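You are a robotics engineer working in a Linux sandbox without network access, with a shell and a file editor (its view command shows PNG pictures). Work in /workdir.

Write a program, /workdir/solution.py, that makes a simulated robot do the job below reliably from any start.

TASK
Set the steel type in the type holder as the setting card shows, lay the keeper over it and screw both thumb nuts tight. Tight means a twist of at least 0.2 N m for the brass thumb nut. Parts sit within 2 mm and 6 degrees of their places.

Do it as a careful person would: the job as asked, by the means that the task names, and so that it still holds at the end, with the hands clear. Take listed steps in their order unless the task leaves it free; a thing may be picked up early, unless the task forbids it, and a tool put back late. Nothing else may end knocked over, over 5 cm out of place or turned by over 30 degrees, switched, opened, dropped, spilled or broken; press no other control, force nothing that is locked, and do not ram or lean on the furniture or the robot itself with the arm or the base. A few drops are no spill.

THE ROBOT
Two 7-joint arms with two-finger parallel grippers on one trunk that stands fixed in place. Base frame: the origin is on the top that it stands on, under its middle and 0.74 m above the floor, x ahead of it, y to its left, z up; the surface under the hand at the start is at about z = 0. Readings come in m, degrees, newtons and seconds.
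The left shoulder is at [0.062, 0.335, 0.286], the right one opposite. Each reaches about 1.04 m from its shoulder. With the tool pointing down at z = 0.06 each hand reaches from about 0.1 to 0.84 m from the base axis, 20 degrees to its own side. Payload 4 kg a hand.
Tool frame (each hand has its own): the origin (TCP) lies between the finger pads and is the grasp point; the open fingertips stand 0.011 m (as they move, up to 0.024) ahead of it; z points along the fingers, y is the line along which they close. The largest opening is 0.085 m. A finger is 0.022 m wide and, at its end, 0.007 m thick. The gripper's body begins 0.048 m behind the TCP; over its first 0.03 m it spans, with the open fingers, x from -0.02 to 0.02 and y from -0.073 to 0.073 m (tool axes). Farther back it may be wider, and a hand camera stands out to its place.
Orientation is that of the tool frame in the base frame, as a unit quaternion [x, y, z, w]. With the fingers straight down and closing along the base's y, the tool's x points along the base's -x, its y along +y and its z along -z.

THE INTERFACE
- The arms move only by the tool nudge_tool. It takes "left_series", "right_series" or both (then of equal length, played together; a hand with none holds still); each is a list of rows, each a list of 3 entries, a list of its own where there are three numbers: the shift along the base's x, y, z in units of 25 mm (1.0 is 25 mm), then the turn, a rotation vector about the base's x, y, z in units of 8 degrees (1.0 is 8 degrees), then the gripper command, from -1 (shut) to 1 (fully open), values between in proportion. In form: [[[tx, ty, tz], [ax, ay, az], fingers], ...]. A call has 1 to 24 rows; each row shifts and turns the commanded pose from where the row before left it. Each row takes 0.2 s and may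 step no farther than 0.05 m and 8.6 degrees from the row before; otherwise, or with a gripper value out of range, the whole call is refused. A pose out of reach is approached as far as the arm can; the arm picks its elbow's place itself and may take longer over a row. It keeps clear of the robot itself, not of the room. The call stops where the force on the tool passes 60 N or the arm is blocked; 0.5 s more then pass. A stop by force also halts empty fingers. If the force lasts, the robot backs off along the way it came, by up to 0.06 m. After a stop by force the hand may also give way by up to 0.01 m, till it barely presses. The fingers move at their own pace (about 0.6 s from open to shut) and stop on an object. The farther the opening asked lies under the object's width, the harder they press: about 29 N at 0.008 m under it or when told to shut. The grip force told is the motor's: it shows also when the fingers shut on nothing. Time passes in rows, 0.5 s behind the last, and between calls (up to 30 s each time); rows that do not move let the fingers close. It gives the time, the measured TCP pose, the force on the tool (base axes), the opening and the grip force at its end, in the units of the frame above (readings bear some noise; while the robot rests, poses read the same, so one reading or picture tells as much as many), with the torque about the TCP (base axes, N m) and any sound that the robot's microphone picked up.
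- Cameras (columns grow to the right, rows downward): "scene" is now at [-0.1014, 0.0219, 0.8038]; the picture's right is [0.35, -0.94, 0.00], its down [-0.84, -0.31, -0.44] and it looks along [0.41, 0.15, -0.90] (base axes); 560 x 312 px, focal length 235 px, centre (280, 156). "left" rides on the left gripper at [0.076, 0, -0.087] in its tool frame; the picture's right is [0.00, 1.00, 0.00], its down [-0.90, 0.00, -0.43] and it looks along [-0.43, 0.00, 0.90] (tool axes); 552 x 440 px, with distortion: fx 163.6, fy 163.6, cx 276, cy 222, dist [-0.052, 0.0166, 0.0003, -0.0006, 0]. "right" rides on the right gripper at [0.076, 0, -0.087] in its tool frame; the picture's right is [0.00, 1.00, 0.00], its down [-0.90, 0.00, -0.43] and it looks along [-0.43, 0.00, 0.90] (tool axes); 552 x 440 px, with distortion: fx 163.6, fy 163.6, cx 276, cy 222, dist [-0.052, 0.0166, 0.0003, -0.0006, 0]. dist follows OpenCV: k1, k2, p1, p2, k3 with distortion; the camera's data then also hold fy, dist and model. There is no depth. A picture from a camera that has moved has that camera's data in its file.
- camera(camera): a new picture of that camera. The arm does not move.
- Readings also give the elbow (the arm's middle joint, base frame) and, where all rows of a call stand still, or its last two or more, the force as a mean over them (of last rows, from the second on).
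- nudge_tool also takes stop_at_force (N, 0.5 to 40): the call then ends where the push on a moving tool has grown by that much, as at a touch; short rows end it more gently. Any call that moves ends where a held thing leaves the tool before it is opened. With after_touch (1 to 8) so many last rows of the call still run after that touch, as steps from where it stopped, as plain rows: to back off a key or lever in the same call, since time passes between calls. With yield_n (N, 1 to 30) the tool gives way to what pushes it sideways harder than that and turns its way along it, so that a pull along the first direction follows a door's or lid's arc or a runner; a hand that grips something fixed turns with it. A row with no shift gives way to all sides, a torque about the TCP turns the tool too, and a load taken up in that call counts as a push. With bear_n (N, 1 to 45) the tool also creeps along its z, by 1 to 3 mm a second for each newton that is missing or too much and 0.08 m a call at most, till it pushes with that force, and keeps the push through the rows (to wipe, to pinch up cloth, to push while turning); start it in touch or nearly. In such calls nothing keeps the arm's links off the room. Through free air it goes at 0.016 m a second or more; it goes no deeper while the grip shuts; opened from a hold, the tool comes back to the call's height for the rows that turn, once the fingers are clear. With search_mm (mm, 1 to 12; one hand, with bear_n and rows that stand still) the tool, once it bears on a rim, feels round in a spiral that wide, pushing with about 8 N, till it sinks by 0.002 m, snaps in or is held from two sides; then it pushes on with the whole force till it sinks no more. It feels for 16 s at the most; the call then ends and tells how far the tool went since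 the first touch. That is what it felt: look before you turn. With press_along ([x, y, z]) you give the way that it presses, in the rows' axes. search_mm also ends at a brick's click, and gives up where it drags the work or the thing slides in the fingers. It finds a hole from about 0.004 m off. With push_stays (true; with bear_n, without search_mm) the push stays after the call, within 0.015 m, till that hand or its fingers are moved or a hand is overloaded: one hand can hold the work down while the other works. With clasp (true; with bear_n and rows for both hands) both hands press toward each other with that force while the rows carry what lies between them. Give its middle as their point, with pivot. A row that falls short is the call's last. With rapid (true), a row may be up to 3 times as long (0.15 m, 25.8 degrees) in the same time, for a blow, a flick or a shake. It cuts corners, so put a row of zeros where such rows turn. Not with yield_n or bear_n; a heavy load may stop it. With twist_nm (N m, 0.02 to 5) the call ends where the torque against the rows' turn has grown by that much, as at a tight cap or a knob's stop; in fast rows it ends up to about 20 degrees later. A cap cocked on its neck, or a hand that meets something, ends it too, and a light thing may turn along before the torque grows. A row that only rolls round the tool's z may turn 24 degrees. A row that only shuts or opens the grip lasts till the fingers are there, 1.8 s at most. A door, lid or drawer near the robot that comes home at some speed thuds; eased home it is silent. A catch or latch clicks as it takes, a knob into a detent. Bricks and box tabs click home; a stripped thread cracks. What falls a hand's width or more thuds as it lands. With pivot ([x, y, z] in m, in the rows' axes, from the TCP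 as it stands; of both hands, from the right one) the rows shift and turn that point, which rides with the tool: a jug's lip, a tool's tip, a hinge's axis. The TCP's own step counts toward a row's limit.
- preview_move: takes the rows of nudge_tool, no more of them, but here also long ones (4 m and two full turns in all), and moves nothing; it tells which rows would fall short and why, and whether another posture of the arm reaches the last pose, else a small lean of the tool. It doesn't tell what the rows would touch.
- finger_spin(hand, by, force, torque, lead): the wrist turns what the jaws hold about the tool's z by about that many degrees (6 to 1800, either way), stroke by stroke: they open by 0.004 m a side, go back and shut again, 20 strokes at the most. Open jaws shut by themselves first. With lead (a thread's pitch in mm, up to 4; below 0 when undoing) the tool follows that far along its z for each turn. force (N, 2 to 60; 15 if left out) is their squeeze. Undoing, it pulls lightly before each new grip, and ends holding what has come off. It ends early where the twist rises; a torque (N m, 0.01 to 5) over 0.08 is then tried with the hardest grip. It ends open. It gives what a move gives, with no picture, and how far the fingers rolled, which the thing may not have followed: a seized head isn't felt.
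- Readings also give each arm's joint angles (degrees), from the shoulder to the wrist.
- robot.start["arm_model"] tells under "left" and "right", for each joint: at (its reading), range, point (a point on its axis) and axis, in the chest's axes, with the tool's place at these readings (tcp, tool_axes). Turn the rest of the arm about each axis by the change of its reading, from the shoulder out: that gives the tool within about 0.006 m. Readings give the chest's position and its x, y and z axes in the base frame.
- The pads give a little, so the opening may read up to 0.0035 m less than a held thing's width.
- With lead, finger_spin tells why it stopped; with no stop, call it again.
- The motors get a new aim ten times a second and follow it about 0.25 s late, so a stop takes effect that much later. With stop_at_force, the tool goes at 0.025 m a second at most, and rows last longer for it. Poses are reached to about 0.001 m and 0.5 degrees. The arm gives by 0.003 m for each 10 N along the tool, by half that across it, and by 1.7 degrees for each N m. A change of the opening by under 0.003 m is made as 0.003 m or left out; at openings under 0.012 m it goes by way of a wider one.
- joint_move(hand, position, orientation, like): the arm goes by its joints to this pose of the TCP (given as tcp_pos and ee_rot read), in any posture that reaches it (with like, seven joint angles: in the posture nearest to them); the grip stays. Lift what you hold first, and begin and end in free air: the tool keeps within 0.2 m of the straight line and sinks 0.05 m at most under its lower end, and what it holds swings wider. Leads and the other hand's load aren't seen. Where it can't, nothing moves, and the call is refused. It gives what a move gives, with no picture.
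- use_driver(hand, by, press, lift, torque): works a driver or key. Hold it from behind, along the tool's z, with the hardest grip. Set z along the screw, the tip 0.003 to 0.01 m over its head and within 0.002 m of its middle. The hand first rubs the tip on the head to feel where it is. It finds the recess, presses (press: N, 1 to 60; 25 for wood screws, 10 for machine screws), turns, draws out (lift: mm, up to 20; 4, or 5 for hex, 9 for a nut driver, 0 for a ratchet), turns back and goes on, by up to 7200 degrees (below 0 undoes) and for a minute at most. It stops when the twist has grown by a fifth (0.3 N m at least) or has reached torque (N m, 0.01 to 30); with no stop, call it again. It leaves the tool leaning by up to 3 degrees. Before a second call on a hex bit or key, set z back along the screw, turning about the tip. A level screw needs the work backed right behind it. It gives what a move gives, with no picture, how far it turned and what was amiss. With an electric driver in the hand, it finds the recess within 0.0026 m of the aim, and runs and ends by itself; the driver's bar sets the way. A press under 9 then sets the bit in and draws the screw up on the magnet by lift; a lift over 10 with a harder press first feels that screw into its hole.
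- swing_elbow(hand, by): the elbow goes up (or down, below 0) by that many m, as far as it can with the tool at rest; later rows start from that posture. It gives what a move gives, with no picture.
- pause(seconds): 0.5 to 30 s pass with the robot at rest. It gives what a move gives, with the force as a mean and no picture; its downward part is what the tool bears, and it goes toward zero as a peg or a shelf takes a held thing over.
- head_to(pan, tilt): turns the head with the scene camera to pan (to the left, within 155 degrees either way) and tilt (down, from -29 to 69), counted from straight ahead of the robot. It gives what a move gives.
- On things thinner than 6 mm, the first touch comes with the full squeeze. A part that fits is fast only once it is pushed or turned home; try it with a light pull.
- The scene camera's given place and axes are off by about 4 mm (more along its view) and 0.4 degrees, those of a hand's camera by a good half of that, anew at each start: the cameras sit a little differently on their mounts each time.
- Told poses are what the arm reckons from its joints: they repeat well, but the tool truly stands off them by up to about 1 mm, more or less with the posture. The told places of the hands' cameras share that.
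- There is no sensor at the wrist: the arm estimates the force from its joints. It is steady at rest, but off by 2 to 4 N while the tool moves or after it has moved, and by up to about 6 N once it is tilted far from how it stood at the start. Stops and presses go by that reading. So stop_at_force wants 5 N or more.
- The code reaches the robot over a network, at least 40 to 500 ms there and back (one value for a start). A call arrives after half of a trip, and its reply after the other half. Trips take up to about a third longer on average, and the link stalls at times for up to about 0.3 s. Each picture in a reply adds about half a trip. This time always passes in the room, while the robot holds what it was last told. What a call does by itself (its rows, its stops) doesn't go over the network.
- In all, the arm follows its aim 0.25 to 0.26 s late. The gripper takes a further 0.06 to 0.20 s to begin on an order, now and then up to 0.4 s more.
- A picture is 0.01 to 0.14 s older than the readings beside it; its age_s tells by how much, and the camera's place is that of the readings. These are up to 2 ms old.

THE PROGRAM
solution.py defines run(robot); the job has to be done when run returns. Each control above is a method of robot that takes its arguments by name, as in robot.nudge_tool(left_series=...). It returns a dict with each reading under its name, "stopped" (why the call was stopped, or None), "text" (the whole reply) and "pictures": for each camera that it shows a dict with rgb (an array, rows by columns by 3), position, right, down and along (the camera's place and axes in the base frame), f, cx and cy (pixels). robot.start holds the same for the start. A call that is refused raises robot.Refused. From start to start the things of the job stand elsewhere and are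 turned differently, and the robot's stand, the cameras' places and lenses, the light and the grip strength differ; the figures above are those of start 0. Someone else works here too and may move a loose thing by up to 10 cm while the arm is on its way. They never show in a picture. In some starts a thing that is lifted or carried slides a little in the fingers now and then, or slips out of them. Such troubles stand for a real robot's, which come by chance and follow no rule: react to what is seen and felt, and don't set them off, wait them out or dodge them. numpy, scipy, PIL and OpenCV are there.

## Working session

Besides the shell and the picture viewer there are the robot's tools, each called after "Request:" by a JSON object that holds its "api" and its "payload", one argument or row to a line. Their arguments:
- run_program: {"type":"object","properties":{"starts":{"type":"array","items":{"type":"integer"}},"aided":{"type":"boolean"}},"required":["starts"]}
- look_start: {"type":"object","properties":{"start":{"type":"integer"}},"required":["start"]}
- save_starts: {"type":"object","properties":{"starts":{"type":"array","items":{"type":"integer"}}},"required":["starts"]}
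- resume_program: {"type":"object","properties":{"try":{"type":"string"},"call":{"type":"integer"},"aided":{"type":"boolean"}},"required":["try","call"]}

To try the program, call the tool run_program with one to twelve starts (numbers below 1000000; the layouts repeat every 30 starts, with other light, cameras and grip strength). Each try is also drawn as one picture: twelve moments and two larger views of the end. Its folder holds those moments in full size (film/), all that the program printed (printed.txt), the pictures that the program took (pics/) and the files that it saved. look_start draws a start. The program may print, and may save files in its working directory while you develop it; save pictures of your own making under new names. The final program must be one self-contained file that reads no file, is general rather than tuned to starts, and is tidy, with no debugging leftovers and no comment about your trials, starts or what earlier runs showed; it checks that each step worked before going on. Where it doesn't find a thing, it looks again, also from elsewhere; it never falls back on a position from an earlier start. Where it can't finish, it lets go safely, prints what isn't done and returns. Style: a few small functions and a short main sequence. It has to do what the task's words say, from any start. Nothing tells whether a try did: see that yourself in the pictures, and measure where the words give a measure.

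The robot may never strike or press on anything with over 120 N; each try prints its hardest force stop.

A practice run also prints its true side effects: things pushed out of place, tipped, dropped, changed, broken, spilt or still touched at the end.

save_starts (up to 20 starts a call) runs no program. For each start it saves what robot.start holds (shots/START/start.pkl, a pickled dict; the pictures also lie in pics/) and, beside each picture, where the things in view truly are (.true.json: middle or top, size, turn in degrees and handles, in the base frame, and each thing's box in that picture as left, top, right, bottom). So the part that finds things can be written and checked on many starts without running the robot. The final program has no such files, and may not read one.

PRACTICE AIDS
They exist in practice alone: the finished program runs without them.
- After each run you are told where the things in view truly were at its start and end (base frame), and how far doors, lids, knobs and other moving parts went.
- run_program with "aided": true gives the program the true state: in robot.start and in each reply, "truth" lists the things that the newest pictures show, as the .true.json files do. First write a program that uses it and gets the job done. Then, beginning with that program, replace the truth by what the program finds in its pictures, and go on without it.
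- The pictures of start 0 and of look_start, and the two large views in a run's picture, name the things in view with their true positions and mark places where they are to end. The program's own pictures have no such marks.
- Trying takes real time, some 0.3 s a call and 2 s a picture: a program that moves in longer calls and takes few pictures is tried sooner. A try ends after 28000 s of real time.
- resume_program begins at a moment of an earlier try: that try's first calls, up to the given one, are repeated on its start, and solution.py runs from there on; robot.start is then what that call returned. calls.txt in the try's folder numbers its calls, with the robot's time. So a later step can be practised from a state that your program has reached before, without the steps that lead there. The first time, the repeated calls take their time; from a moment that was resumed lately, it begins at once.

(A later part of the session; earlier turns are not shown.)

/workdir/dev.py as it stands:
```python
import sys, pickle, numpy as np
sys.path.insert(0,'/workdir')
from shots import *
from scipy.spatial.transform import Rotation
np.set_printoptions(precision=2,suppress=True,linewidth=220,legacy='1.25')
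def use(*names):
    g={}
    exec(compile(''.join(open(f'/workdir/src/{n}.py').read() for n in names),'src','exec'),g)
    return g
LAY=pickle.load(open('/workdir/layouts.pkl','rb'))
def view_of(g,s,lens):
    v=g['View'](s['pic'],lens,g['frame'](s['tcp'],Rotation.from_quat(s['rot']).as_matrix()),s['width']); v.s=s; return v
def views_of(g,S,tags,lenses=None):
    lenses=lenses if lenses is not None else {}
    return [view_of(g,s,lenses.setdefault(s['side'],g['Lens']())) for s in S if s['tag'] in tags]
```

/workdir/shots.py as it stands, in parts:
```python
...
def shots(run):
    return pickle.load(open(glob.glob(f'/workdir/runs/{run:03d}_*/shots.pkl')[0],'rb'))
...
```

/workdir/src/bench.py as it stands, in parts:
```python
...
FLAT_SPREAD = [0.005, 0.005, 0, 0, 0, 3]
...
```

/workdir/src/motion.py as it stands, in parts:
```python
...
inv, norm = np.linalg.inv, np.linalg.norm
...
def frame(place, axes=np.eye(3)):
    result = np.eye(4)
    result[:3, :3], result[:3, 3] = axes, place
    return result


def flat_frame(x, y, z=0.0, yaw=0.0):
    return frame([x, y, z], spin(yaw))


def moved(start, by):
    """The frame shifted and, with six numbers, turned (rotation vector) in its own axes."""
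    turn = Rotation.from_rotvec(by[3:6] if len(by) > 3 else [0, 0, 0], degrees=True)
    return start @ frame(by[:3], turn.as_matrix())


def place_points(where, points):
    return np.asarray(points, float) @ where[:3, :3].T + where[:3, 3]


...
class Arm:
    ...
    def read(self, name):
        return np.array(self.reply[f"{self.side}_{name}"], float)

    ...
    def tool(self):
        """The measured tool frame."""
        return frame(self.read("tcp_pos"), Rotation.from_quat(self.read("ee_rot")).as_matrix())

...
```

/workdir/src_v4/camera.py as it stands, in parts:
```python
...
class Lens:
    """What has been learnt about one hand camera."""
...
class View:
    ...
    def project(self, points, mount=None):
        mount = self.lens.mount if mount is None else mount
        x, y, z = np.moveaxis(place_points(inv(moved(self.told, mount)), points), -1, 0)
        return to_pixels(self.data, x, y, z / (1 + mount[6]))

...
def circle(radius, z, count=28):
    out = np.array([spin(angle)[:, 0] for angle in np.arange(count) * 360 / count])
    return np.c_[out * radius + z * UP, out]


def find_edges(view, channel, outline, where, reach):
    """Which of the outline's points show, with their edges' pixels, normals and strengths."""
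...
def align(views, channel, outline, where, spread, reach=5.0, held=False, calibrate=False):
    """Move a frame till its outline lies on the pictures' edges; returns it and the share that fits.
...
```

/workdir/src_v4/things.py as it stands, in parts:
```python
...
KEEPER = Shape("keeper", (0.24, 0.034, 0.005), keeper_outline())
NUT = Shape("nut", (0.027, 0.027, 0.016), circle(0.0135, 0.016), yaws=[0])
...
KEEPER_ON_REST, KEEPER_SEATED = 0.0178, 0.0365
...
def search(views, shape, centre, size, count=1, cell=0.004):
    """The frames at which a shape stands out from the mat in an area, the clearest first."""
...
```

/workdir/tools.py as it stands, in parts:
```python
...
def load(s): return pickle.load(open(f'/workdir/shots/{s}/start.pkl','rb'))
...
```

```bash
cd /workdir; for d in runs/033_*; do echo "== $d"; grep -E "INDUCED|TROUBLE|SHORT|LOOKED|resists|tighten|put down|SEARCHED" $d/log.txt | cut -c1-150 | head -14; done; for w in confirm check_type see_held_type; do echo $w; cat runs/033_*/log.txt | grep "glyph $w" | awk '{print $5}' | sort -n | awk '{a[NR]=$1} END{print NR, a[1],a[2],a[3],a[4],a[int(NR*.05)],a[int(NR/2)]}'; done; grep -h -A1 "likeness" runs/033_*/log.txt | grep likeness | cut -c1-200
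```

```text
== runs/033_start11
[651s 574]   put down [ 0.11  0.06  0.07 65.32 -8.03]
[907s 848]   resists True turned -3
[907s 848]   tighten True 70.5
[1161s 1130]   resists True turned -12
[1161s 1130]   tighten True 69.8
== runs/033_start12
[298s 262]   SEARCHED to 10.4
[570s 497]     SHORT right rise_to try_travel rows 1 pose [   0.18    0.11    0.08 -164.78    7.67] q [ 82.9  34.5   5.9 105.9   5.8  36.2 -67.6] elbo
[809s 760]   resists True turned -2
[809s 760]   tighten True 69.4
[888s 829]   SEARCHED to 49.9
[1090s 1048]   resists True turned -3
[1090s 1048]   tighten True 68.9
== runs/033_start13
[271s 226]   SEARCHED to 6.0
[484s 413]   SEARCHED to 5.6
[542s 475]     SHORT left new insert rows 2 pose [ 0.25 -0.24  0.05 89.77  0.23] q [ 64.2  54.9 -17.6  70.4  17.4  56.7   7.9] elbow [0.21 0.02 0.53] 
[542s 475]   SEARCHED to 8.3
[547s 479]     SHORT left let_go set_line rows 3 pose [ 0.23 -0.24  0.09 87.89  0.17] q [ 63.7  52.1 -18.7  68.7  16.   61.7   8.8] elbow [0.21 0.04 0
[549s 482] TROUBLE a piece of type does not stand in its pocket call 439
[588s 515] LOOKED FOR type [239.3, -243.3, 8.0] tilt 0.0 letter p type err [1.3, -2.3, 0.0] yaw 0.2 tilt 0
[876s 827]   resists False turned -60
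[917s 873]   resists True turned -11
[917s 873]   tighten True 70.3
[982s 934] TROUBLE the nut in the hand and the keeper cannot be made out call 645
[999s 953]   put down [  0.15  -0.18   0.07 139.87   0.07]
[1030s 985] LOOKED FOR nut [149.4, -180.2, 0.3] tilt 0.0 brass thumb nut err [0.4, -1.2, 0.3] yaw 157.8 tilt 0
[1086s 1034] TROUBLE the nut in the hand and the keeper cannot be made out call 732
== runs/033_start14
[702s 601]     SHORT right try_travel travel rows 42 pose [  0.25   0.24   0.13 -28.49   0.08] q [ 54.8  52.8 -37.7  65.7  30.7  71.2  60.7] elbow [ 0
[923s 858]   resists True turned -3
[923s 858]   tighten True 69.4
[982s 904]     SHORT left try_travel take_aim rows 3 pose [   0.21    0.06    0.11 -149.68    7.67] q [  68.8   19.7    0.8  128.5   13.4   33.4 -109.
[1177s 1137]   resists False turned -60
[1222s 1190]   resists True turned -5
[1222s 1190]   tighten True 69.3
== runs/033_start15
[192s 166]   SEARCHED to 7.8
[433s 376]   SEARCHED to 11.4
[877s 824]   resists True turned -3
[877s 824]   tighten True 70.5
[1154s 1122]   resists True turned -12
[1154s 1122]   tighten True 70.6
== runs/033_start16
[330s 288]   SEARCHED to 16.1
[514s 457]   SEARCHED to 10.6
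[812s 774]   resists True turned -2
[812s 774]   tighten True 69.7
[1070s 1050]   resists True turned -15
[1070s 1050]   tighten True 70.6
== runs/033_start17
[781s 747]   resists True turned -3
[781s 747]   tighten True 69.6
[845s 803]   SEARCHED to 49.6
[1048s 1050]   resists True turned -1
[1048s 1050]   tighten True 69.9
== runs/033_start21
[385s 306]     SHORT right steer grasp rows 1 pose [  0.15   0.46   0.06 -78.63  19.97] q [ 75.5  69.3 -19.8  39.   14.   54.3  15.3] elbow [0.16 0.05
[389s 308]     SHORT right steer grasp rows 2 pose [  0.15   0.46   0.06 -78.63  19.97] q [ 75.5  69.3 -19.8  39.   14.   54.3  15.3] elbow [0.16 0.05
[392s 310]     SHORT right steer grasp rows 2 pose [  0.15   0.46   0.06 -78.63  19.97] q [ 75.5  69.3 -19.8  39.   14.   54.3  15.3] elbow [0.16 0.05
[392s 310] TROUBLE the right arm does not get through call 224
[483s 370] LOOKED FOR type [144.7, 461.7, 6.0] tilt 0.0 letter k type err [-0.3, 0.7, -0.0] yaw -0.1 tilt 0
[680s 541]   SEARCHED to 14.7
[1158s 996]   resists True turned -2
[1158s 996]   tighten True 70.7
[1429s 1269]   resists True turned -3
[1429s 1269]   tighten True 70.4
confirm
81 0.83 0.9 0.91 0.91 0.91 0.96
check_type
160 0.54 0.91 0.91 0.91 0.91 0.95
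see_held_type
160 0.78 0.8 0.81 0.81 0.84 0.94
[174s 136] likeness [0.97 0.98 0.95 0.94 0.96 0.97 0.96 0.93 0.97 0.98] best spare [0.6  0.62 0.55 0.51 0.27 0.43 0.61 0.65 0.68 0.78]
[116s 92] likeness [0.96 0.97 0.96 0.95 0.96 0.98 0.98 0.96 0.98 0.98] best spare [0.62 0.65 0.62 0.51 0.36 0.46 0.63 0.65 0.71 0.79]
[120s 88] likeness [0.97 0.99 0.97 0.96 0.97 0.97 0.99 0.97 0.99 0.95] best spare [0.71 0.62 0.62 0.47 0.3  0.48 0.62 0.61 0.69 0.79]
[139s 108] likeness [0.95 0.98 0.96 0.96 0.97 0.98 0.98 0.96 0.98 0.98] best spare [0.65 0.57 0.6  0.5  0.3  0.46 0.57 0.66 0.72 0.8 ]
[121s 91] likeness [0.97 0.98 0.96 0.97 0.94 0.96 0.98 0.97 0.98 0.98] best spare [0.65 0.57 0.59 0.55 0.3  0.45 0.59 0.64 0.64 0.81]
[114s 89] likeness [0.93 0.97 0.95 0.96 0.95 0.96 0.97 0.95 0.97 0.96] best spare [0.65 0.54 0.54 0.56 0.28 0.46 0.57 0.66 0.68 0.8 ]
[115s 89] likeness [0.95 0.98 0.97 0.96 0.94 0.96 0.97 0.96 0.99 0.97] best spare [0.64 0.57 0.58 0.53 0.3  0.44 0.58 0.67 0.67 0.79]
[205s 157] likeness [0.93 0.97 0.94 0.95 0.96 0.96 0.97 0.95 0.97 0.96] best spare [0.69 0.59 0.63 0.54 0.31 0.48 0.58 0.65 0.65 0.81]
```

```bash
cd /workdir; grep -n "" runs/033_start13/log.txt | awk -F'[][s ]' '{print}' | sed -n '/\[51[0-9]s/,/\[56[0-9]s/p' | cut -c1-330 | head -30; echo ...; sed -n '/\[93[0-9]s/,$p' runs/033_start13/log.txt | cut -c1-200 | grep -v "spin\|closely\|finds" | head -70
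```

```text
146:[512s 437]      align take_aim 1.0 [-0.6, -0.5, 0.2] [ 0.    0.   -0.09]
147:[512s 437]      glyph see_held_type 0.97 [-0.6, -0.0] 
148:[512s 437]      foot 0.92 [-0.0, 0.4, 1.0]
149:[512s 437]      glyph see_held_type 0.94 [-0.6, 0.2] 
150:[512s 437]      foot 0.95 [-0.0, 0.4, 0.8]
151:[512s 437]   aim shot 55 change [-0.1, -0.4, -0.7] [ 0.42 -0.15  0.  ] | held letter p type err [0.3, -1.5, 0.9] yaw 0.1 tilt 7 | base type holder err [0.9, -1.8] yaw -0.0 tilt 0 z 0.0
152:[520s 444]     # 430 nudge_tool STOP stopped in row 6 (left hand): the force on the tool changed by as much as was asked; the commanded pose now li
153:[522s 446]     # 431 nudge_tool STOP stopped in row 4 (left hand): the force on the tool changed by as much as was asked; the commanded pose now li
154:[522s 446]   felt to 21.5 F [ 0.3 -0.2  0.9]
155:[542s 475]     SHORT left new insert rows 2 pose [ 0.25 -0.24  0.05 89.77  0.23] q [ 64.2  54.9 -17.6  70.4  17.4  56.7   7.9] elbow [0.21 0.02 0.53] []
156:[542s 475]   SEARCHED to 8.3
157:[547s 479]     SHORT left let_go set_line rows 3 pose [ 0.23 -0.24  0.09 87.89  0.17] q [ 63.7  52.1 -18.7  68.7  16.   61.7   8.8] elbow [0.21 0.04 0.55] []
158:[549s 482]      glyph check_type 0.54 [3.0, 3.0] letter p type err [10.8, -5.8, 0.0] yaw 2.0 tilt 0
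159:[549s 482] TROUBLE a piece of type does not stand in its pocket call 439
160:[557s 488]      align find_again 1.0 [-0.5, 1.7, 0.0] [0.   0.   1.21]
161:[557s 488] find_again holder True type holder err [0.6, -1.3] yaw 0.2 tilt 0 shot 57
162:[562s 494]      align find_again 1.0 [-0.8, -0.2, 0.0] [0.   0.   0.67]
...
```

```bash
cd /workdir; sed -n '120,146p' runs/033_start13/log.txt | cut -c1-260; echo ...; awk '{t=substr($1,2)+0} t>920' runs/033_start13/log.txt | cut -c1-200 | grep -v "spin\|closely\|finds" | head -60
```

```text
[435s 371]      foot 0.93 [0.0, 0.2, 0.4]
[435s 371]      glyph see_held_type 0.96 [-0.2, 0.2] 
[435s 371]      foot 0.95 [-0.0, 0.0, 0.6]
[435s 371]   aim shot 47 change [-0.2, -0.1, -0.2] [-0.15 -0.34 -0.  ] | held figure seven type err [1.0, -1.9, -0.1] yaw 0.1 tilt 8 | base type holder err [1.0, -1.7] yaw 0.0 tilt 0 z -0.2
[442s 377]   felt to 15.2 F [ 0.9 -0.6  1.6]
[446s 380]      glyph check_type 0.96 [0.2, 0.2] figure seven type err [1.2, -1.9, -0.2] yaw 0.0 tilt 0
[450s 382] == call 367 type ('left', 'pick', array([ 0.24, -0.45,  0.05, 87.6 , 20.  ]), 'place', array([ 0.25, -0.22,  0.05, 90.  , 20.  ]), 'goal', [246.0, -227.7, 7.8], 'cost', 20, 'of', 11, 'q', [70, 68, -19, 31, 13, 63, 14])
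[452s 384]      glyph confirm 0.96 [1.8, 0.2] 
[452s 384]   confirm ([0.1, -1.8, 0.0], 'letter l type err [0.4, -2.4, -0.0] yaw -0.4 tilt 0') shot 49
[460s 388]   picked w 0.0167
[471s 400]      align take_aim 1.0 [0.7, 0.3, 0.1] [0.   0.   0.07]
[471s 400]      glyph see_held_type 0.98 [0.6, 0.2] 
[471s 400]      foot 0.73 [0.0, 1.4, -4.2]
[471s 400]      glyph see_held_type 0.97 [0.6, 0.2] 
[471s 400]      foot 0.73 [0.0, 2.0, -4.2]
[471s 400]   aim shot 51 change [-0.6, -0.1, 1.4] [-0.06 -0.23 -0.  ] | held letter l type err [0.7, -1.3, -2.5] yaw 0.3 tilt 3 | base type holder err [1.3, -2.3] yaw 0.1 tilt 0 z -0.2
[479s 407]     # 395 nudge_tool STOP stopped in row 6 (left hand): the force on the tool changed by as much as was asked; the commanded pose now li
[480s 408]     # 396 nudge_tool STOP stopped in row 3 (left hand): the force on the tool changed by as much as was asked; the commanded pose now li
[480s 408]   felt to 19.4 F [-0.4 -0.4  0.4]
[484s 413]     # 397 nudge_tool STOP stopped in row 2 (left hand): it sank and bears again, or is held from two sides; the commanded pose is now th
[484s 413]   SEARCHED to 5.6
[488s 417]      glyph check_type 0.98 [0.2, -0.8] letter l type err [0.6, -2.6, -0.2] yaw 0.1 tilt 0
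[493s 420] == call 404 type ('left', 'pick', array([ 0.31,  0.08,  0.05, 90.7 ,  0.  ]), 'place', array([ 0.25, -0.24,  0.05, 90.07, -0.  ]), 'goal', [246.4, -244.3, 7.8], 'cost', 0, 'of', 53, 'q', [29, 25, -20, 120, 14, 37, 31])
[495s 422]      glyph confirm 0.96 [1.8, 0.0] 
[495s 422]   confirm ([0.0, -1.8, 0.0], 'letter p type err [0.7, -2.2, -0.0] yaw -0.3 tilt 0') shot 53
[501s 425]   picked w 0.0167
[512s 437]      align take_aim 1.0 [-0.6, -0.5, 0.2] [ 0.    0.   -0.09]
...
[923s 878]      align find_again 1.0 [-0.8, 0.5, 0.0] [ 0.  0. -0.]
[923s 878] find_again nut True brass thumb nut err [0.7, 0.0, 0.0] yaw 107.0 tilt 0 shot 74
[942s 889] == call 601 nut ('left', 'pick', array([  0.33,  -0.03,   0.03, 140.  ,   0.  ]), 'place', array([   0.24,   -0.28,    0.08, -171.8 ,   -0.  ]), 'goal', [238.3, -276.3, 53.0], 'cost', 0, 'o
[945s 891]      align confirm 0.94 [0.6, -1.5, 0.0] [ 0.  0. -0.]
[945s 891]   confirm ([0.6, -1.5, 0.0], 'brass thumb nut err [1.4, -1.5, 0.0] yaw 107.0 tilt 0') shot 75
[952s 896]   picked w 0.0275
[963s 910]      align take_aim 0.68 [1.8, 1.1, 0.0] [-0.   -0.    0.12]
[963s 910]      align see_held 0.71 [-0.5, 0.1, 0.4] [-0.  0. -0.]
[963s 910]      align find_again 0.53 [-1.5, 1.1, 0.0] [0.  0.  0.8]
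[963s 910] find_again keeper False type keeper err [0.1, -0.5, -0.9] yaw -0.3 tilt 0 shot 76
[969s 918]      align take_aim 0.7 [1.4, 0.9, 0.4] [-0.    0.    0.13]
[969s 918]      align see_held 0.71 [-0.4, 0.1, 0.4] [-0.  0. -0.]
[969s 918]      align find_again 0.7 [4.7, 0.9, 0.0] [ 0.    0.   -2.19]
[969s 918] find_again keeper True type keeper err [0.9, -2.1, -0.9] yaw -0.2 tilt 0 shot 78
[976s 926]      align take_aim 0.69 [0.5, -0.2, -0.3] [ 0.    0.   -0.02]
[976s 926]      align see_held 0.79 [-0.8, 0.2, 0.6] [-0.  0. -0.]
[976s 926]      align find_again 0.69 [3.2, -0.2, 0.0] [ 0.    0.   -2.21]
[976s 926] find_again keeper True type keeper err [0.8, -2.4, -0.9] yaw -0.2 tilt 0 shot 80
[982s 934]      align take_aim 0.69 [0.1, 0.3, -0.5] [0.   0.   0.01]
[982s 934]      align see_held 0.79 [-0.5, -0.0, 0.4] [-0.  0. -0.]
[982s 934]      align find_again 0.57 [-1.3, 0.6, 0.0] [ 0.   0.  -2.2]
[982s 934] find_again keeper False type keeper err [0.8, -2.4, -0.9] yaw -0.2 tilt 0 shot 82
[982s 934] TROUBLE the nut in the hand and the keeper cannot be made out call 645
[995s 950]     # 655 nudge_tool STOP stopped in row 8 (left hand): the force on the tool changed by as much as was asked; the commanded pose now li
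[996s 951]     # 656 nudge_tool STOP stopped in row 3 (left hand): the force on the tool changed by as much as was asked; the commanded pose now li
[996s 951]   felt to -0.0 F [1.6 0.8 0.9]
[999s 953]   put down [  0.15  -0.18   0.07 139.87   0.07]
[1003s 957]      align find_again 0.96 [0.3, 0.3, 0.0] [0.   0.   1.08]
[1003s 957] find_again holder True type holder err [0.9, -1.7] yaw 0.1 tilt 0 shot 84
[1030s 985]   refined [149.4, -180.0, 9.7] up [ 0. -0.  1.] border [0.88] filled [0.9] views 5
[1030s 985] LOOKED FOR nut [149.4, -180.2, 0.3] tilt 0.0 brass thumb nut err [0.4, -1.2, 0.3] yaw 157.8 tilt 0
[1042s 992] == call 688 nut ('left', 'pick', array([ 0.15, -0.18,  0.03, 30.76,  0.  ]), 'place', array([   0.24,   -0.28,    0.08, -171.92,    0.  ]), 'goal', [238.4, -276.6, 53.0], 'cost', 0, 'of', 
[1045s 994]      align confirm 1.0 [-0.5, 0.0, 0.0] [ 0.  0. -0.]
[1045s 994]   confirm ([-0.4, -0.4, -0.0], 'brass thumb nut err [0.1, -1.6, 0.3] yaw 157.8 tilt 0') shot 90
[1052s 998]   picked w 0.0275
[1065s 1012]      align take_aim 0.69 [-0.6, -0.2, 0.4] [0.   0.   0.13]
[1065s 1012]      align see_held 0.54 [-0.2, 0.3, -0.3] [ 0.  0. -0.]
[1065s 1012]      align find_again 0.69 [2.6, -0.2, 0.0] [ 0.   0.  -2.2]
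[1065s 1012] find_again keeper True type keeper err [0.9, -2.3, -0.9] yaw -0.2 tilt 0 shot 91
[1072s 1019]      align take_aim 0.69 [0.0, -0.0, -0.6] [0. 0. 0.]
[1072s 1019]      align see_held 0.79 [-0.2, 0.5, -0.3] [ 0.  0. -0.]
[1072s 1019]      align find_again 0.57 [-1.7, 0.3, 0.0] [ 0.    0.   -2.21]
[1072s 1019] find_again keeper False type keeper err [0.9, -2.3, -0.9] yaw -0.2 tilt 0 shot 93
[1080s 1027]      align take_aim 0.69 [0.4, 0.4, -0.3] [ 0.    0.   -0.01]
[1080s 1027]      align see_held 0.5 [-0.4, 0.4, -0.4] [ 0.  0. -0.]
[1080s 1027]      align find_again 0.7 [3.1, 0.4, 0.0] [ 0.    0.   -2.21]
[1080s 1027] find_again keeper True type keeper err [1.3, -2.4, -0.9] yaw -0.2 tilt 0 shot 95
[1086s 1033]      align take_aim 0.7 [-0.2, -0.2, -0.2] [0.   0.   0.02]
[1086s 1033]      align see_held 0.57 [-0.3, 0.4, -0.3] [ 0.  0. -0.]
[1086s 1034]      align find_again 0.7 [2.7, -0.1, 0.0] [ 0.    0.   -2.18]
[1086s 1034] find_again keeper True type keeper err [1.2, -2.1, -0.9] yaw -0.2 tilt 0 shot 97
[1086s 1034] TROUBLE the nut in the hand and the keeper cannot be made out call 732
[1105s 1050]     # 743 nudge_tool STOP stopped in row 7 (left hand): the force on the tool changed by as much as was asked; the commanded pose now li
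[1106s 1051]     # 744 nudge_tool STOP stopped in row 4 (left hand): the force on the tool changed by as much as was asked; the commanded pose now li
[1106s 1051]   felt to 0.5 F [ 1.1 -1.   1.3]
[1109s 1052]   put down [  0.15  -0.18   0.07 -19.91  -0.14]
[1118s 1059]      align find_again 0.96 [-0.1, -0.1, 0.0] [0.   0.   1.07]
[1118s 1059] find_again holder True type holder err [0.8, -1.5] yaw 0.1 tilt 0 shot 99
[1185s 1107]   refined [150.1, -181.0, 8.2] up [-0. -0.  1.] border [0.85] filled [0.89] views 5
[1185s 1107] LOOKED FOR nut [151.0, -181.7, 0.4] tilt 0.0 brass thumb nut err [1.0, -1.7, 0.4] yaw -159.2 tilt 0
```

```bash
cd /workdir; cat > tmp/t42.py <<'EOF'
import glob,re,numpy as np
R={}
for f in sorted(glob.glob('runs/029_start*/log.txt')+glob.glob('runs/03[03]_start*/log.txt')):
    cur=None
    for l in open(f):
        m=re.search(r'== call \d+ (\w+)',l)
        if m: cur=m.group(1)
        m=re.search(r'align (take_aim|see_held|confirm|lay_keeper) ([\d.]+)',l)
        if m: R.setdefault((cur,m.group(1)),[]).append(float(m.group(2)))
for k,v in R.items(): print(k,len(v),np.sort(v)[:14], np.median(v))
EOF
./py tmp/t42.py; cat > tmp/v2.py <<'EOF'
from off import *
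import cv2
S=pickle.load(open(sys.argv[1]+'/shots.pkl','rb'))
ims=[S[int(i)]['pic']['rgb'] for i in sys.argv[2:]]
while len(ims)%2: ims.append(ims[0]*0)
cv2.imwrite('tmp/v.png',np.vstack([np.hstack(ims[i:i+2]) for i in range(0,len(ims),2)])[...,::-1])
EOF
./py tmp/v2.py runs/033_start13 76 77 80 81
```

```text
('type', 'take_aim') 236 [0.07 0.61 0.88 0.95 0.95 0.95 0.95 0.95 0.96 0.96 0.96 0.96 0.96 0.97] 1.0
('keeper', 'confirm') 26 [0.08 0.54 0.65 0.66 0.71 0.71 0.74 0.74 0.74 0.75 0.77 0.79 0.79 0.83] 0.81
('keeper', 'take_aim') 21 [0.87 0.87 0.87 0.87 0.87 0.87 0.87 0.87 0.88 0.88 0.88 0.88 0.88 0.88] 0.88
('keeper', 'see_held') 21 [0.69 0.75 0.76 0.9  0.91 0.92 0.96 0.96 0.96 0.97 0.97 0.98 0.98 0.98] 0.97
('keeper', 'lay_keeper') 58 [0.46 0.49 0.5  0.51 0.51 0.51 0.51 0.51 0.51 0.52 0.52 0.52 0.53 0.53] 0.84
('nut', 'confirm') 46 [0.   0.94 0.94 1.   1.   1.   1.   1.   1.   1.   1.   1.   1.   1.  ] 1.0
('nut', 'take_aim') 62 [0.59 0.62 0.62 0.63 0.63 0.64 0.65 0.67 0.67 0.68 0.68 0.68 0.69 0.69] 0.775
('nut', 'see_held') 62 [0.36 0.43 0.43 0.47 0.5  0.5  0.5  0.5  0.54 0.54 0.56 0.57 0.57 0.57] 0.93
```

View /workdir/tmp/v.png

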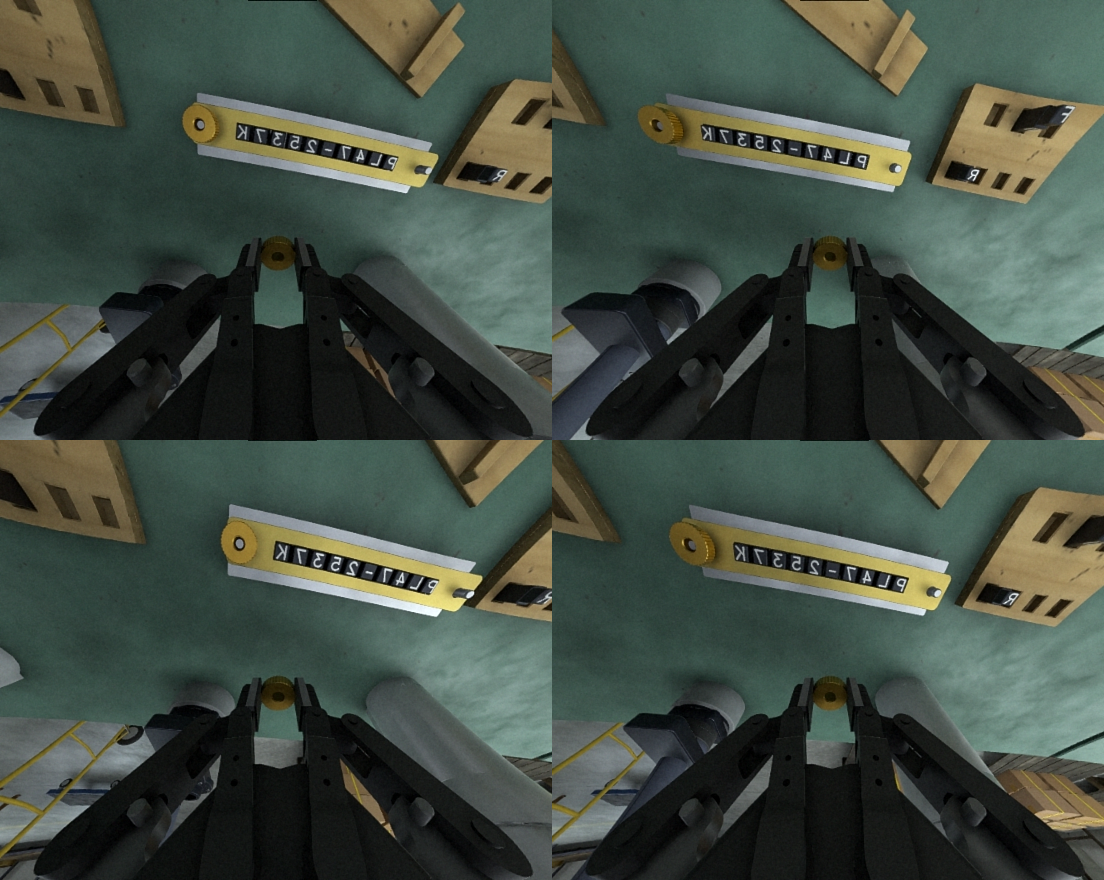

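```bash
cd /workdir; grep -h -E "align lay_keeper|seated" runs/033_start1[1-5]/log.txt | cut -c1-200; cat > tmp/t42.py <<'EOF'
import glob,re,numpy as np
R={}
for f in sorted(glob.glob('runs/029_start*/log.txt')+glob.glob('runs/03[03]_start*/log.txt')):
    last=None
    for l in open(f):
        m=re.search(r'align find_again ([\d.]+)',l)
        if m: last=float(m.group(1))
        m=re.search(r'\] find_again (\w+) (block )?(\w+)',l)
        if m and last is not None: R.setdefault((m.group(1),m.group(3)),[]).append(last); last=None
for k,v in R.items(): print(k,len(v),np.sort(v)[:14], np.median(v))
EOF
./py tmp/t42.py; grep -E -B3 "aim shot.*nut" runs/033_start*/log.txt runs/029_start*/log.txt | grep -E "see_held|aim shot" | cut -c1-210 | awk '/see_held/{s=$5} /aim shot/{print s, $0}' | sort -n | head -12
```

```text
[553s 476]   seated False [13.8, 82.8, 17.9] 0.0 type keeper err [0.5, -0.7, 0.3] yaw -0.4 tilt 0 type holder err [0.8, -0.6] yaw -0.2 tilt 0
[589s 509]      align lay_keeper 0.94 [0.1, -0.1, 0.0] [0.   0.   0.12]
[589s 509]      align lay_keeper 0.82 [0.1, -0.1, -0.4] [ 0.   -0.04  0.45]
[589s 509]   seated True [0.0, -0.0, 36.1] 0.0 type keeper err [0.9, -0.5, -0.4] yaw 0.2 tilt 0 type holder err [0.9, -0.5] yaw -0.2 tilt 0
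[517s 453]   seated False [-20.8, 149.8, 17.7] 0.0 type keeper err [-0.1, -2.1, 0.3] yaw 0.4 tilt 0 type holder err [0.1, -1.9] yaw -0.0 tilt 0
[566s 495]      align lay_keeper 0.95 [-0.2, -0.2, 0.0] [0.  0.  0.1]
[566s 495]      align lay_keeper 0.84 [0.0, 0.2, -0.4] [0.   0.   0.15]
[566s 495]   seated True [0.3, 0.3, 36.1] 0.0 type keeper err [0.4, -0.5, -0.7] yaw 0.0 tilt 0 type holder err [0.0, -0.2] yaw -0.0 tilt 0
[604s 526]   seated False [16.5, 124.6, 17.8] 0.0 type keeper err [1.5, -1.7, 0.3] yaw -0.4 tilt 0 type holder err [0.5, -1.2] yaw 0.2 tilt 0
[646s 572]      align lay_keeper 0.95 [0.1, 0.1, 0.0] [0.   0.   0.05]
[646s 572]      align lay_keeper 0.87 [0.9, 0.2, -0.5] [ 0.    0.03 -0.25]
[646s 572]   seated True [0.8, 0.2, 36.0] 0.0 type keeper err [0.8, -2.2, -0.5] yaw -0.1 tilt 0 type holder err [0.6, -1.3] yaw 0.2 tilt 0
[605s 502]   seated False [-25.5, 144.3, 17.6] 0.0 type keeper err [-0.9, 1.4, 0.3] yaw -0.3 tilt 0 type holder err [-0.3, 1.2] yaw -0.1 tilt 0
[663s 559]      align lay_keeper 0.95 [0.1, -0.2, 0.0] [0.   0.   0.11]
[663s 559]      align lay_keeper 0.84 [-0.6, -0.3, -0.8] [ 0.   -0.13  0.46]
[663s 559]   seated True [-0.8, -0.1, 35.7] 0.1 type keeper err [0.1, -0.2, -0.5] yaw 0.3 tilt 0 type holder err [0.2, 0.0] yaw -0.1 tilt 0
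[558s 485]   seated False [4.4, 80.7, 17.7] 0.0 type keeper err [0.9, 1.0, 0.3] yaw -0.7 tilt 0 type holder err [1.2, 0.8] yaw -0.3 tilt 0
[615s 533]      align lay_keeper 0.95 [0.6, 0.1, 0.0] [0.   0.   0.08]
[615s 533]      align lay_keeper 0.85 [0.0, 0.2, -0.7] [ 0.   -0.16  0.04]
[615s 533]   seated True [-0.6, 0.1, 35.8] 0.2 type keeper err [-0.1, -1.0, -0.8] yaw -0.0 tilt 0 type holder err [-0.2, -1.5] yaw 0.0 tilt 0
('type', 'True') 147 [0.91 0.91 0.91 0.93 0.93 0.93 0.93 0.93 0.93 0.93 0.96 0.97 0.99 1.  ] 1.0
('holder', 'True') 177 [0.61 0.88 0.88 0.88 0.88 0.89 0.89 0.91 0.92 0.92 0.93 0.93 0.93 0.93] 1.0
('keeper', 'True') 37 [0.62 0.62 0.63 0.68 0.68 0.68 0.69 0.69 0.69 0.69 0.69 0.7  0.7  0.7 ] 0.7
('nut', 'True') 37 [0.96 0.96 1.   1.   1.   1.   1.   1.   1.   1.   1.   1.   1.   1.  ] 1.0
('keeper', 'False') 13 [0.36 0.43 0.51 0.52 0.53 0.54 0.55 0.55 0.57 0.57 0.58 0.59 0.59] 0.55
0.56 runs/033_start12/log.txt:[871s 808]   aim shot 74 change [-0.9, 0.4, -0.8] [0. 0. 0.] | held brass thumb nut err [1.3, 0.3, 0.9] yaw 88.8 tilt 8 | base type keeper err [0.7, -2.7, -1.4] yaw -0.1 tilt 0 z 35.1
0.57 runs/029_start26/log.txt:[804s 591]   aim shot 83 change [1.4, -0.5, 1.2] [0. 0. 0.] | held brass thumb nut err [-1.2, -0.3, 2.7] yaw 64.7 tilt 8 | base type keeper err [-0.3, 0.8, -0.2] yaw -0.4 tilt 0 z 36.3
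0.57 runs/029_start3/log.txt:[626s 456]   aim shot 68 change [-1.1, 0.2, -1.0] [0. 0. 0.] | held brass thumb nut err [1.9, -0.9, 0.9] yaw 111.1 tilt 0 | base type keeper err [-0.5, -1.4, -1.7] yaw -0.1 tilt 0 z 34.8
0.57 runs/033_start13/log.txt:[1234s 1151]   aim shot 111 change [-0.0, 0.2, -0.0] [0. 0. 0.] | held brass thumb nut err [1.3, 0.2, 0.3] yaw -159.9 tilt 8 | base type keeper err [1.2, -2.0, -0.4] yaw -0.2 tilt 0 z 3
0.57 runs/033_start14/log.txt:[992s 915]   aim shot 72 change [0.4, -0.3, 0.3] [0. 0. 0.] | held brass thumb nut err [-0.5, -0.3, -0.3] yaw 69.9 tilt 8 | base type keeper err [-0.5, 0.8, -0.9] yaw 0.3 tilt 0 z 35.6
0.62 runs/029_start3/log.txt:[956s 793]   aim shot 75 change [-1.3, 0.2, -1.2] [0. 0. 0.] | held brass thumb nut err [1.6, 1.8, 1.4] yaw 119.1 tilt 15 | base type keeper err [-0.5, -2.7, -1.6] yaw -0.6 tilt 0 z 34.9
0.83 runs/029_start18/log.txt:[809s 566]   aim shot 67 change [1.3, 0.1, 1.1] [0. 0. 0.] | held brass thumb nut err [-0.8, 0.2, 0.6] yaw 76.8 tilt 0 | base type keeper err [0.0, 0.0, -0.7] yaw 0.0 tilt 0 z 35.8
0.86 runs/029_start20/log.txt:[1900s 1556]   aim shot 102 change [1.4, -0.5, 1.3] [0. 0. 0.] | held brass thumb nut err [-0.2, 0.5, -1.2] yaw 107.3 tilt 8 | base type keeper err [-0.3, 1.6, -1.4] yaw 0.3 tilt 0 z 35
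0.86 runs/033_start11/log.txt:[696s 619]   aim shot 67 change [-0.5, -0.3, -0.5] [0. 0. 0.] | held brass thumb nut err [-0.2, 0.5, -0.0] yaw 55.4 tilt 1 | base type keeper err [0.5, -0.3, -0.6] yaw 0.2 tilt 0 z 35.9
0.92 runs/033_start11/log.txt:[945s 882]   aim shot 73 change [0.0, -0.0, 0.0] [0. 0. 0.] | held brass thumb nut err [0.8, -0.0, -0.2] yaw 107.0 tilt 0 | base type keeper err [0.4, -0.7, -0.4] yaw 0.1 tilt 0 z 36.1
0.92 runs/033_start21/log.txt:[1214s 1032]   aim shot 79 change [-0.3, -0.1, -0.3] [0. 0. 0.] | held brass thumb nut err [-1.5, -1.1, -0.4] yaw 101.7 tilt 7 | base type keeper err [-0.8, -0.2, -1.4] yaw 0.1 tilt 0 z
0.93 runs/033_start13/log.txt:[692s 619]   aim shot 73 change [0.7, -0.1, 0.6] [0. 0. 0.] | held brass thumb nut err [0.6, 0.7, -1.0] yaw 98.7 tilt 0 | base type keeper err [0.1, -0.5, -0.9] yaw -0.3 tilt 0 z 35.6
```

```bash
cd /workdir; cat > tmp/t43.py <<'EOF'
from off import *
import glob,cv2
out=[]
for f,ids in (('033_start13',[91,95,76]),('033_start12',[73]),('033_start14',[71]),('033_start11',[72]),('029_start3',[67]),('029_start26',[82])):
    S=pickle.load(open(f'runs/{f}/shots.pkl','rb'))
    for i in ids:
        s=S[i]; L=Lens(); L.mat=s['mat']; L.mount=s['mount']; v=view_of(g,s,L)
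        held=frame([0,0,.0226-.0095+.016],np.diag([1,-1,-1.]))
        h,fit=align([v],'yellow',NUT.outline,held,[.001,.001,.001,0,0,0],8.,held=True)
        keep,px,nm,st=find_edges(v,'yellow',NUT.outline,v.tool@h,1.5)
        x0,y0=246,225
        a=cv2.resize(np.clip(s['pic']['rgb'][y0:y0+60,x0:x0+60]*2.,0,255).astype(np.uint8),None,fx=5,fy=5,interpolation=cv2.INTER_CUBIC)
        for p in v.project(place_points(v.tool@h,NUT.outline[:,:3]))[keep]: cv2.circle(a,tuple(((p-[x0,y0]+.5)*5).round().astype(int).tolist()),1,(255,0,0),-1)
        for p,k in zip(px,st): cv2.circle(a,tuple(((p-[x0,y0]+.5)*5).round().astype(int).tolist()),1,(0,255,0) if k>.1 else (0,0,255),-1)
        print(f,i,s['tag'],fit,keep.sum(),(h[:3,3]-held[:3,3])*1000); out.append(a)
cv2.imwrite('tmp/v.png',np.vstack([np.hstack(out[:4]),np.hstack(out[4:8])])[...,::-1])
EOF
./py tmp/t43.py
```

```text
033_start13 91 take_aim/new 0.5714285714285714 7 [-0.02  0.07 -0.02]
033_start13 95 take_aim/new 0.42857142857142855 7 [-0.04  0.07 -0.04]
033_start13 76 take_aim/new 0.0 7 [0. 0. 0.]
033_start12 73 take_aim/new 0.0 7 [0. 0. 0.]
033_start14 71 take_aim/new 1.0 7 [ 0.21 -0.1   0.19]
033_start11 72 take_aim/new 1.0 6 [-0.12  0.16 -0.11]
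029_start3 67 take_aim/new 0.0 7 [0. 0. 0.]
029_start26 82 take_aim/new 0.0 7 [0. 0. 0.]
```

View /workdir/tmp/v.png

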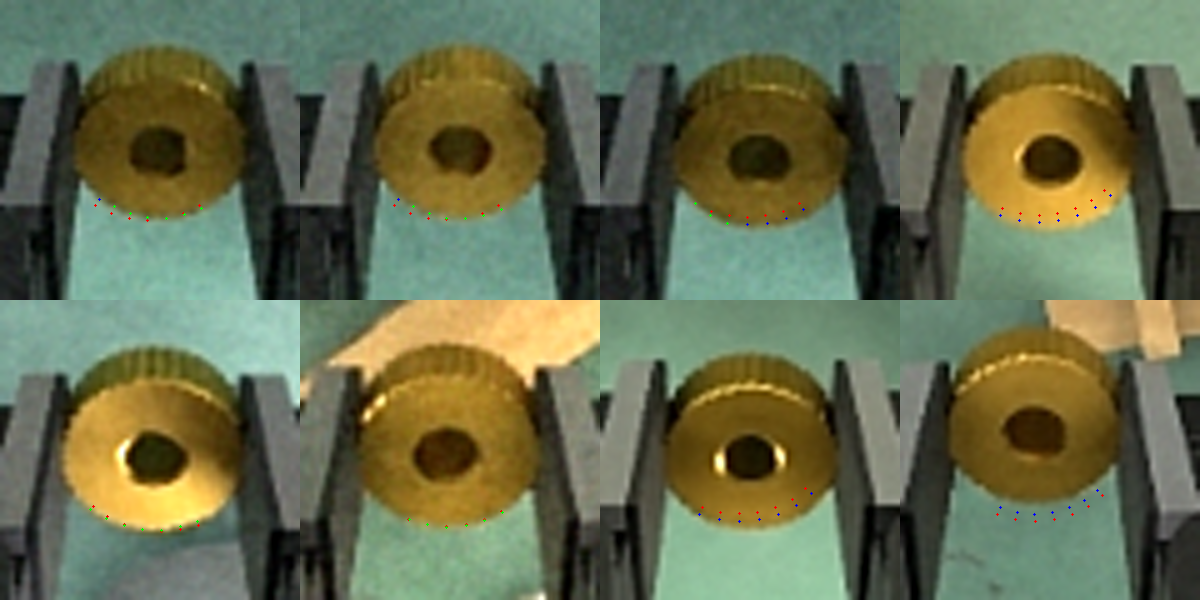

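```bash
cd /workdir; cat > tmp/t44.py <<'EOF'
from off import *
import glob,cv2,re
R={}
for f in sorted(glob.glob('runs/029_start*/')+glob.glob('runs/033_start*/')):
    S=pickle.load(open(f+'shots.pkl','rb')); log=open(f+'log.txt').read().split('\n')
    ids=[('rest',int(m.group(1))) for l in log for m in [re.search(r'find_again keeper .* shot (\d+)',l) or re.search(r'confirm .*keeper.* shot (\d+)',l)] if m]
    ids+=[('aim',int(m.group(1))) for l in log for m in [re.search(r'aim shot (\d+).*base type keeper',l)] if m]
    for kind,i in ids:
        s=S[i]; t=[t for t in s['truth'] if t['name']=='type keeper']
        if not t or t[0].get('tilt',0)>2: continue
        t=t[0]; kind='rest' if t['centre'][2]<.03 else 'seated'
        L=Lens(); L.mat=s['mat']; L.mount=s['mount']; v=view_of(g,s,L)
        T=flat_frame(*t['centre'][:2],KEEPER_ON_REST if kind=='rest' else KEEPER_SEATED,t['yaw'])
        for k in (0,.4,.8,1.2):
            v.test=v.yellow-k*v.warm
            w,fit=align([v],'test',KEEPER.outline,moved(T,[.001,-.001,0,0,0,.5]),FLAT_SPREAD)
            R.setdefault((kind,k),[]).append([fit,*((inv(T)@w)[:2,3]*1000)])
for k,v in R.items():
    v=np.array(v); print(k,len(v),np.sort(v[:,0])[:6],np.median(v[:,0]),'err',v[:,1:].std(0),abs(v[:,1:]).max(0))
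EOF
./py tmp/t44.py
```

```text
('rest', 0) 38 [0.54 0.55 0.58 0.59 0.61 0.65] 0.8029092071611253 err [0.79 1.03] [2.07 2.45]
('rest', 0.4) 38 [0.47 0.47 0.49 0.5  0.52 0.52] 0.6679104477611941 err [1.02 1.21] [3.34 2.49]
('rest', 0.8) 38 [0.47 0.5  0.52 0.54 0.56 0.57] 0.7169117647058824 err [1.66 1.47] [3.62 3.07]
('rest', 1.2) 38 [0.16 0.24 0.26 0.26 0.26 0.27] 0.3852611940298507 err [2.34 1.59] [4.93 3.2 ]
('seated', 0) 57 [0.6  0.62 0.63 0.64 0.64 0.64] 0.7391304347826086 err [1.23 0.81] [2.82 2.15]
('seated', 0.4) 57 [0.55 0.58 0.58 0.6  0.61 0.61] 0.717391304347826 err [1.41 0.82] [5.65 2.21]
('seated', 0.8) 57 [0.45 0.47 0.49 0.49 0.49 0.5 ] 0.5706521739130435 err [2.89 0.83] [6.28 2.24]
('seated', 1.2) 57 [0.4  0.46 0.46 0.47 0.47 0.48] 0.5380434782608695 err [3.34 0.83] [6.34 2.26]
```

```bash
cd /workdir; cat tmp/dr.py; echo ------; cat tmp/d4.py; for s in 0 8 10; do grep -E "INDUCED|LOOKED|closely|refined" runs/030_start$s/log.txt | cut -c1-170 | head -12; echo; done
```

```text
from dev import *
g=use('motion','camera','things','glyphs','bench','handling','rescue','job'); globals().update(g)
SH={s.name:s for s in (HOLDER,BLOCK,KEEPER,NUT,TYPE)}
class B: pass
def cases(runs=('027_start3','027_start9','027_start19','027_start23'),kind=None):
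    for run in runs:
        S=pickle.load(open(f'/workdir/runs/{run}/shots.pkl','rb')); D=pickle.load(open(f'/workdir/runs/{run}/drops.pkl','rb'))
        def V(r):
            out=[]
            for s in S[r[0]:r[1]]:
                L=Lens(); L.mount=s['mount']; L.mat=s['mat']; out.append(view_of(g,s,L))
            return out
        for k,d in enumerate(D):
            b=B(); b.things=[Thing(SH[n],w,gl) for n,w,gl in d['things']]; part=b.things[d['index']]
            b.holder,b.keeper,b.blocks=b.things[0],b.things[1],b.things[2:4]
            if kind and part.shape.name not in kind: continue
            yield f'{run[9:]}.{k}',b,part,d['truth'],V(d['far']),V(d['near'])
def crop(v,c,ch=None,r=36,k=2):
    p=v.project(np.array(c)); im=v.data['rgb'] if ch is None else np.dstack([(getattr(v,ch)*255).astype(np.uint8)]*3)
    im=cv2.getRectSubPix(np.ascontiguousarray(im),(2*r,2*r),(float(p[0]),float(p[1])))
    return up(im if ch else (255*(im/255.)**.7).astype(np.uint8),k)
if __name__=='__main__':
    rows=[]
    for name,b,part,t,far,near in cases(kind=['type']):
        if name not in ('3.0','3.3','9.2','9.4','19.1','19.2','23.0','23.5'): continue
        ims=[crop(v,t['centre'],ch,k=1.7) for v in near for ch in (None,'steel')]
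        ims+=[np.zeros_like(ims[0])]*(10-len(ims)); rows.append(np.hstack(ims))
    save('tmp/a.png',np.vstack(rows))
------
import sys,time; sys.path.insert(0,'/workdir/tmp')
from dr import *
def tilt(w): return np.degrees(np.arccos(np.clip(w[2,2],-1,1)))
def draw(v,shape,w,c,r=36,k=2.4):
    im=crop(v,c,None,r,k); p0=v.project(np.array(c))
    B=SOLIDS[shape].border; P=place_points(w,B[:,0]); d=unit(v.origin-P); on=(np.sum(d*(B[:,2]@w[:3,:3].T),1)>.1)&(np.sum(d*(B[:,3]@w[:3,:3].T),1)<.1)
    for q in (v.project(P[on])-p0+r)*k: cv2.circle(im,tuple(q.round().astype(int).tolist()),1,(255,0,0),-1)
    return im
def all_cases(only=()):
    done={}
    for name,b,part,t,far,near in cases():
        run=name.split('.')[0]; i=b.things.index(part)
        for j,w in done.get(run,{}).items(): b.things[j].where=w
        if name in FIT: done.setdefault(run,{})[i]=FIT[name]
        if name=='19.5' or (only and name not in only): continue
        yield name,b,part,t,far,near,done.setdefault(run,{}),i
import os
FIT=pickle.load(open('/workdir/tmp/fit.pkl','rb')) if os.path.exists('/workdir/tmp/fit.pkl') else {}
if __name__=='__main__':
  rows=[]
  for name,b,part,t,far,near,done,i in all_cases(sys.argv[1:]):
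    others=[o for o in b.things if o is not part]; t0=time.time()
    sh=part.shape; half=sh.size.max()/2
    F=Space(far,sh,others,part.middle*[1,1,0],.13+half,.003).finds(8); t1=time.time()
    S=Space(near,sh,others,np.array(t['centre'])+[.004,-.003,0],.025+half,.0015 if half<.1 else .0025)
    R=S.refine(S.finds(2)[0][1]); s2,m,_=R[0]; m2=m[:3,3]; w2=moved(m,-sh.size*UP/2)
    FIT[name]=done[i]=w2
    print(name,sh.name,'far',' '.join(f"{f[0]:.2f}{'*' if norm(f[1][:3,3]-t['centre'])<.014 else ''}" for f in F[:4]),f'| near {s2:.2f} {S.bordered(m[None],0)[0]:.2f}',np.round((m2-t['centre'])*1e3,1),f"tilt {tilt(w2):.0f}/{t['tilt']} yaw {heading(w2):.0f}/{t['yaw']:.0f}",[(round(r[0],2),*r[2]) for r in R[:3]],f"t {t1-t0:.0f} {time.time()-t1:.0f}",flush=True)
    rows.append(np.hstack([cv2.resize(draw(v,sh,w2,t['centre'],*((36,2.4) if half<.1 else (130,1))),(120,120),interpolation=cv2.INTER_AREA) for v in near]))
  pickle.dump(FIT,open('tmp/fit.pkl','wb'))
  if len(rows)%2: rows.append(rows[0]*0)
  save('tmp/a.png',np.vstack([np.hstack(rows[i:i+2]) for i in range(0,len(rows),2)]))
[203s 139] INDUCED DROP type [243.2, 239.5, 69.3]
[255s 188]   refined [243.5, 219.5, 22.8] up [-0.73  0.67  0.11] border [0.46] filled [0.31] views 5
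[255s 188]   closely at [243.0, 239.6, 30.0] True shot 24
[255s 188] LOOKED FOR type [242.9, 238.4, 20.8] tilt 83.7 n/a
[313s 250]   refined [244.8, 218.2, 22.4] up [0.75 0.66 0.04] border [0.46] filled [0.2] views 5
[313s 250]   closely at [245.0, 218.1, 22.8] True shot 30
[313s 250] LOOKED FOR type [245.3, 237.2, 21.6] tilt 87.6 n/a
[365s 309]   refined [244.9, 193.3, 27.6] up [-1. -0.  0.] border [0.44] filled [0.45] views 5
[365s 309]   closely at [244.8, 218.1, 22.4] True shot 36
[365s 309] LOOKED FOR type [245.2, 174.3, 28.8] tilt 90.0 n/a
[432s 373]   refined [244.9, 176.9, 27.8] up [ 1. -0. -0.] border [0.28] filled [0.46] views 5
[432s 373]   closely at [244.8, 193.3, 28.8] True shot 42

[314s 263]   closely at [181.9, 425.3, 25.0] True shot 33
[314s 263] LOOKED FOR type [181.9, 425.3, 6.0] tilt 0.0 dash type err [-1.1, -1.7, -0.0] yaw -0.2 tilt 0
[414s 351]   closely at [182.2, 425.4, 25.0] True shot 41
[414s 351] LOOKED FOR type [182.2, 425.4, 6.0] tilt 0.0 dash type err [-0.8, -1.6, -0.0] yaw -0.1 tilt 0
[514s 423]   closely at [182.4, 425.4, 25.0] True shot 49
[514s 423] LOOKED FOR type [182.4, 425.4, 6.0] tilt 0.0 dash type err [-0.6, -1.6, -0.0] yaw -0.2 tilt 0
[619s 499]   closely at [182.0, 425.5, 25.0] True shot 57
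[619s 499] LOOKED FOR type [182.0, 425.5, 6.0] tilt 0.0 dash type err [-1.0, -1.5, -0.0] yaw -0.2 tilt 0
[729s 590]   closely at [182.2, 425.2, 25.0] True shot 65
[729s 590] LOOKED FOR type [182.2, 425.2, 6.0] tilt 0.0 dash type err [-0.8, -1.8, -0.0] yaw -0.2 tilt 0
[812s 678]   closely at [244.0, 120.6, 27.1] True shot 75
[812s 678] LOOKED FOR type [244.0, 120.6, 8.1] tilt 0.0 dash type err [-1.0, -1.4, 0.1] yaw -0.0 tilt 0

[146s 103] INDUCED DROP type [268.7, 145.2, 86.8]
[179s 139]   refined [290.5, 121.9, 8.3] up [-1.  0. -0.] border [0.13] filled [0.74] views 5
[179s 139]   closely at [268.8, 145.0, 30.0] False shot 20
[260s 221]   refined [294.4, 112.2, 5.5] up [ 1. -0. -0.] border [-0.01] filled [0.86] views 5
[260s 221]   closely at [293.6, 113.5, 8.4] False shot 30
[307s 273]   refined [294.1, 113.0, 5.4] up [ 1. -0.  0.] border [0.04] filled [0.85] views 5
[307s 273]   closely at [293.5, 113.5, 7.5] False shot 35
[564s 505]   refined [245.6, 119.0, 21.4] up [0.64 0.75 0.15] border [0.36] filled [0.23] views 5
[564s 505]   closely at [244.2, 141.6, 22.2] False shot 61
[616s 550]   refined [244.8, 118.2, 21.6] up [0.71 0.7  0.05] border [0.56] filled [0.18] views 5
[616s 550]   closely at [243.6, 140.1, 22.0] True shot 66
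[616s 550] LOOKED FOR type [245.3, 137.2, 20.6] tilt 86.9 n/a
```

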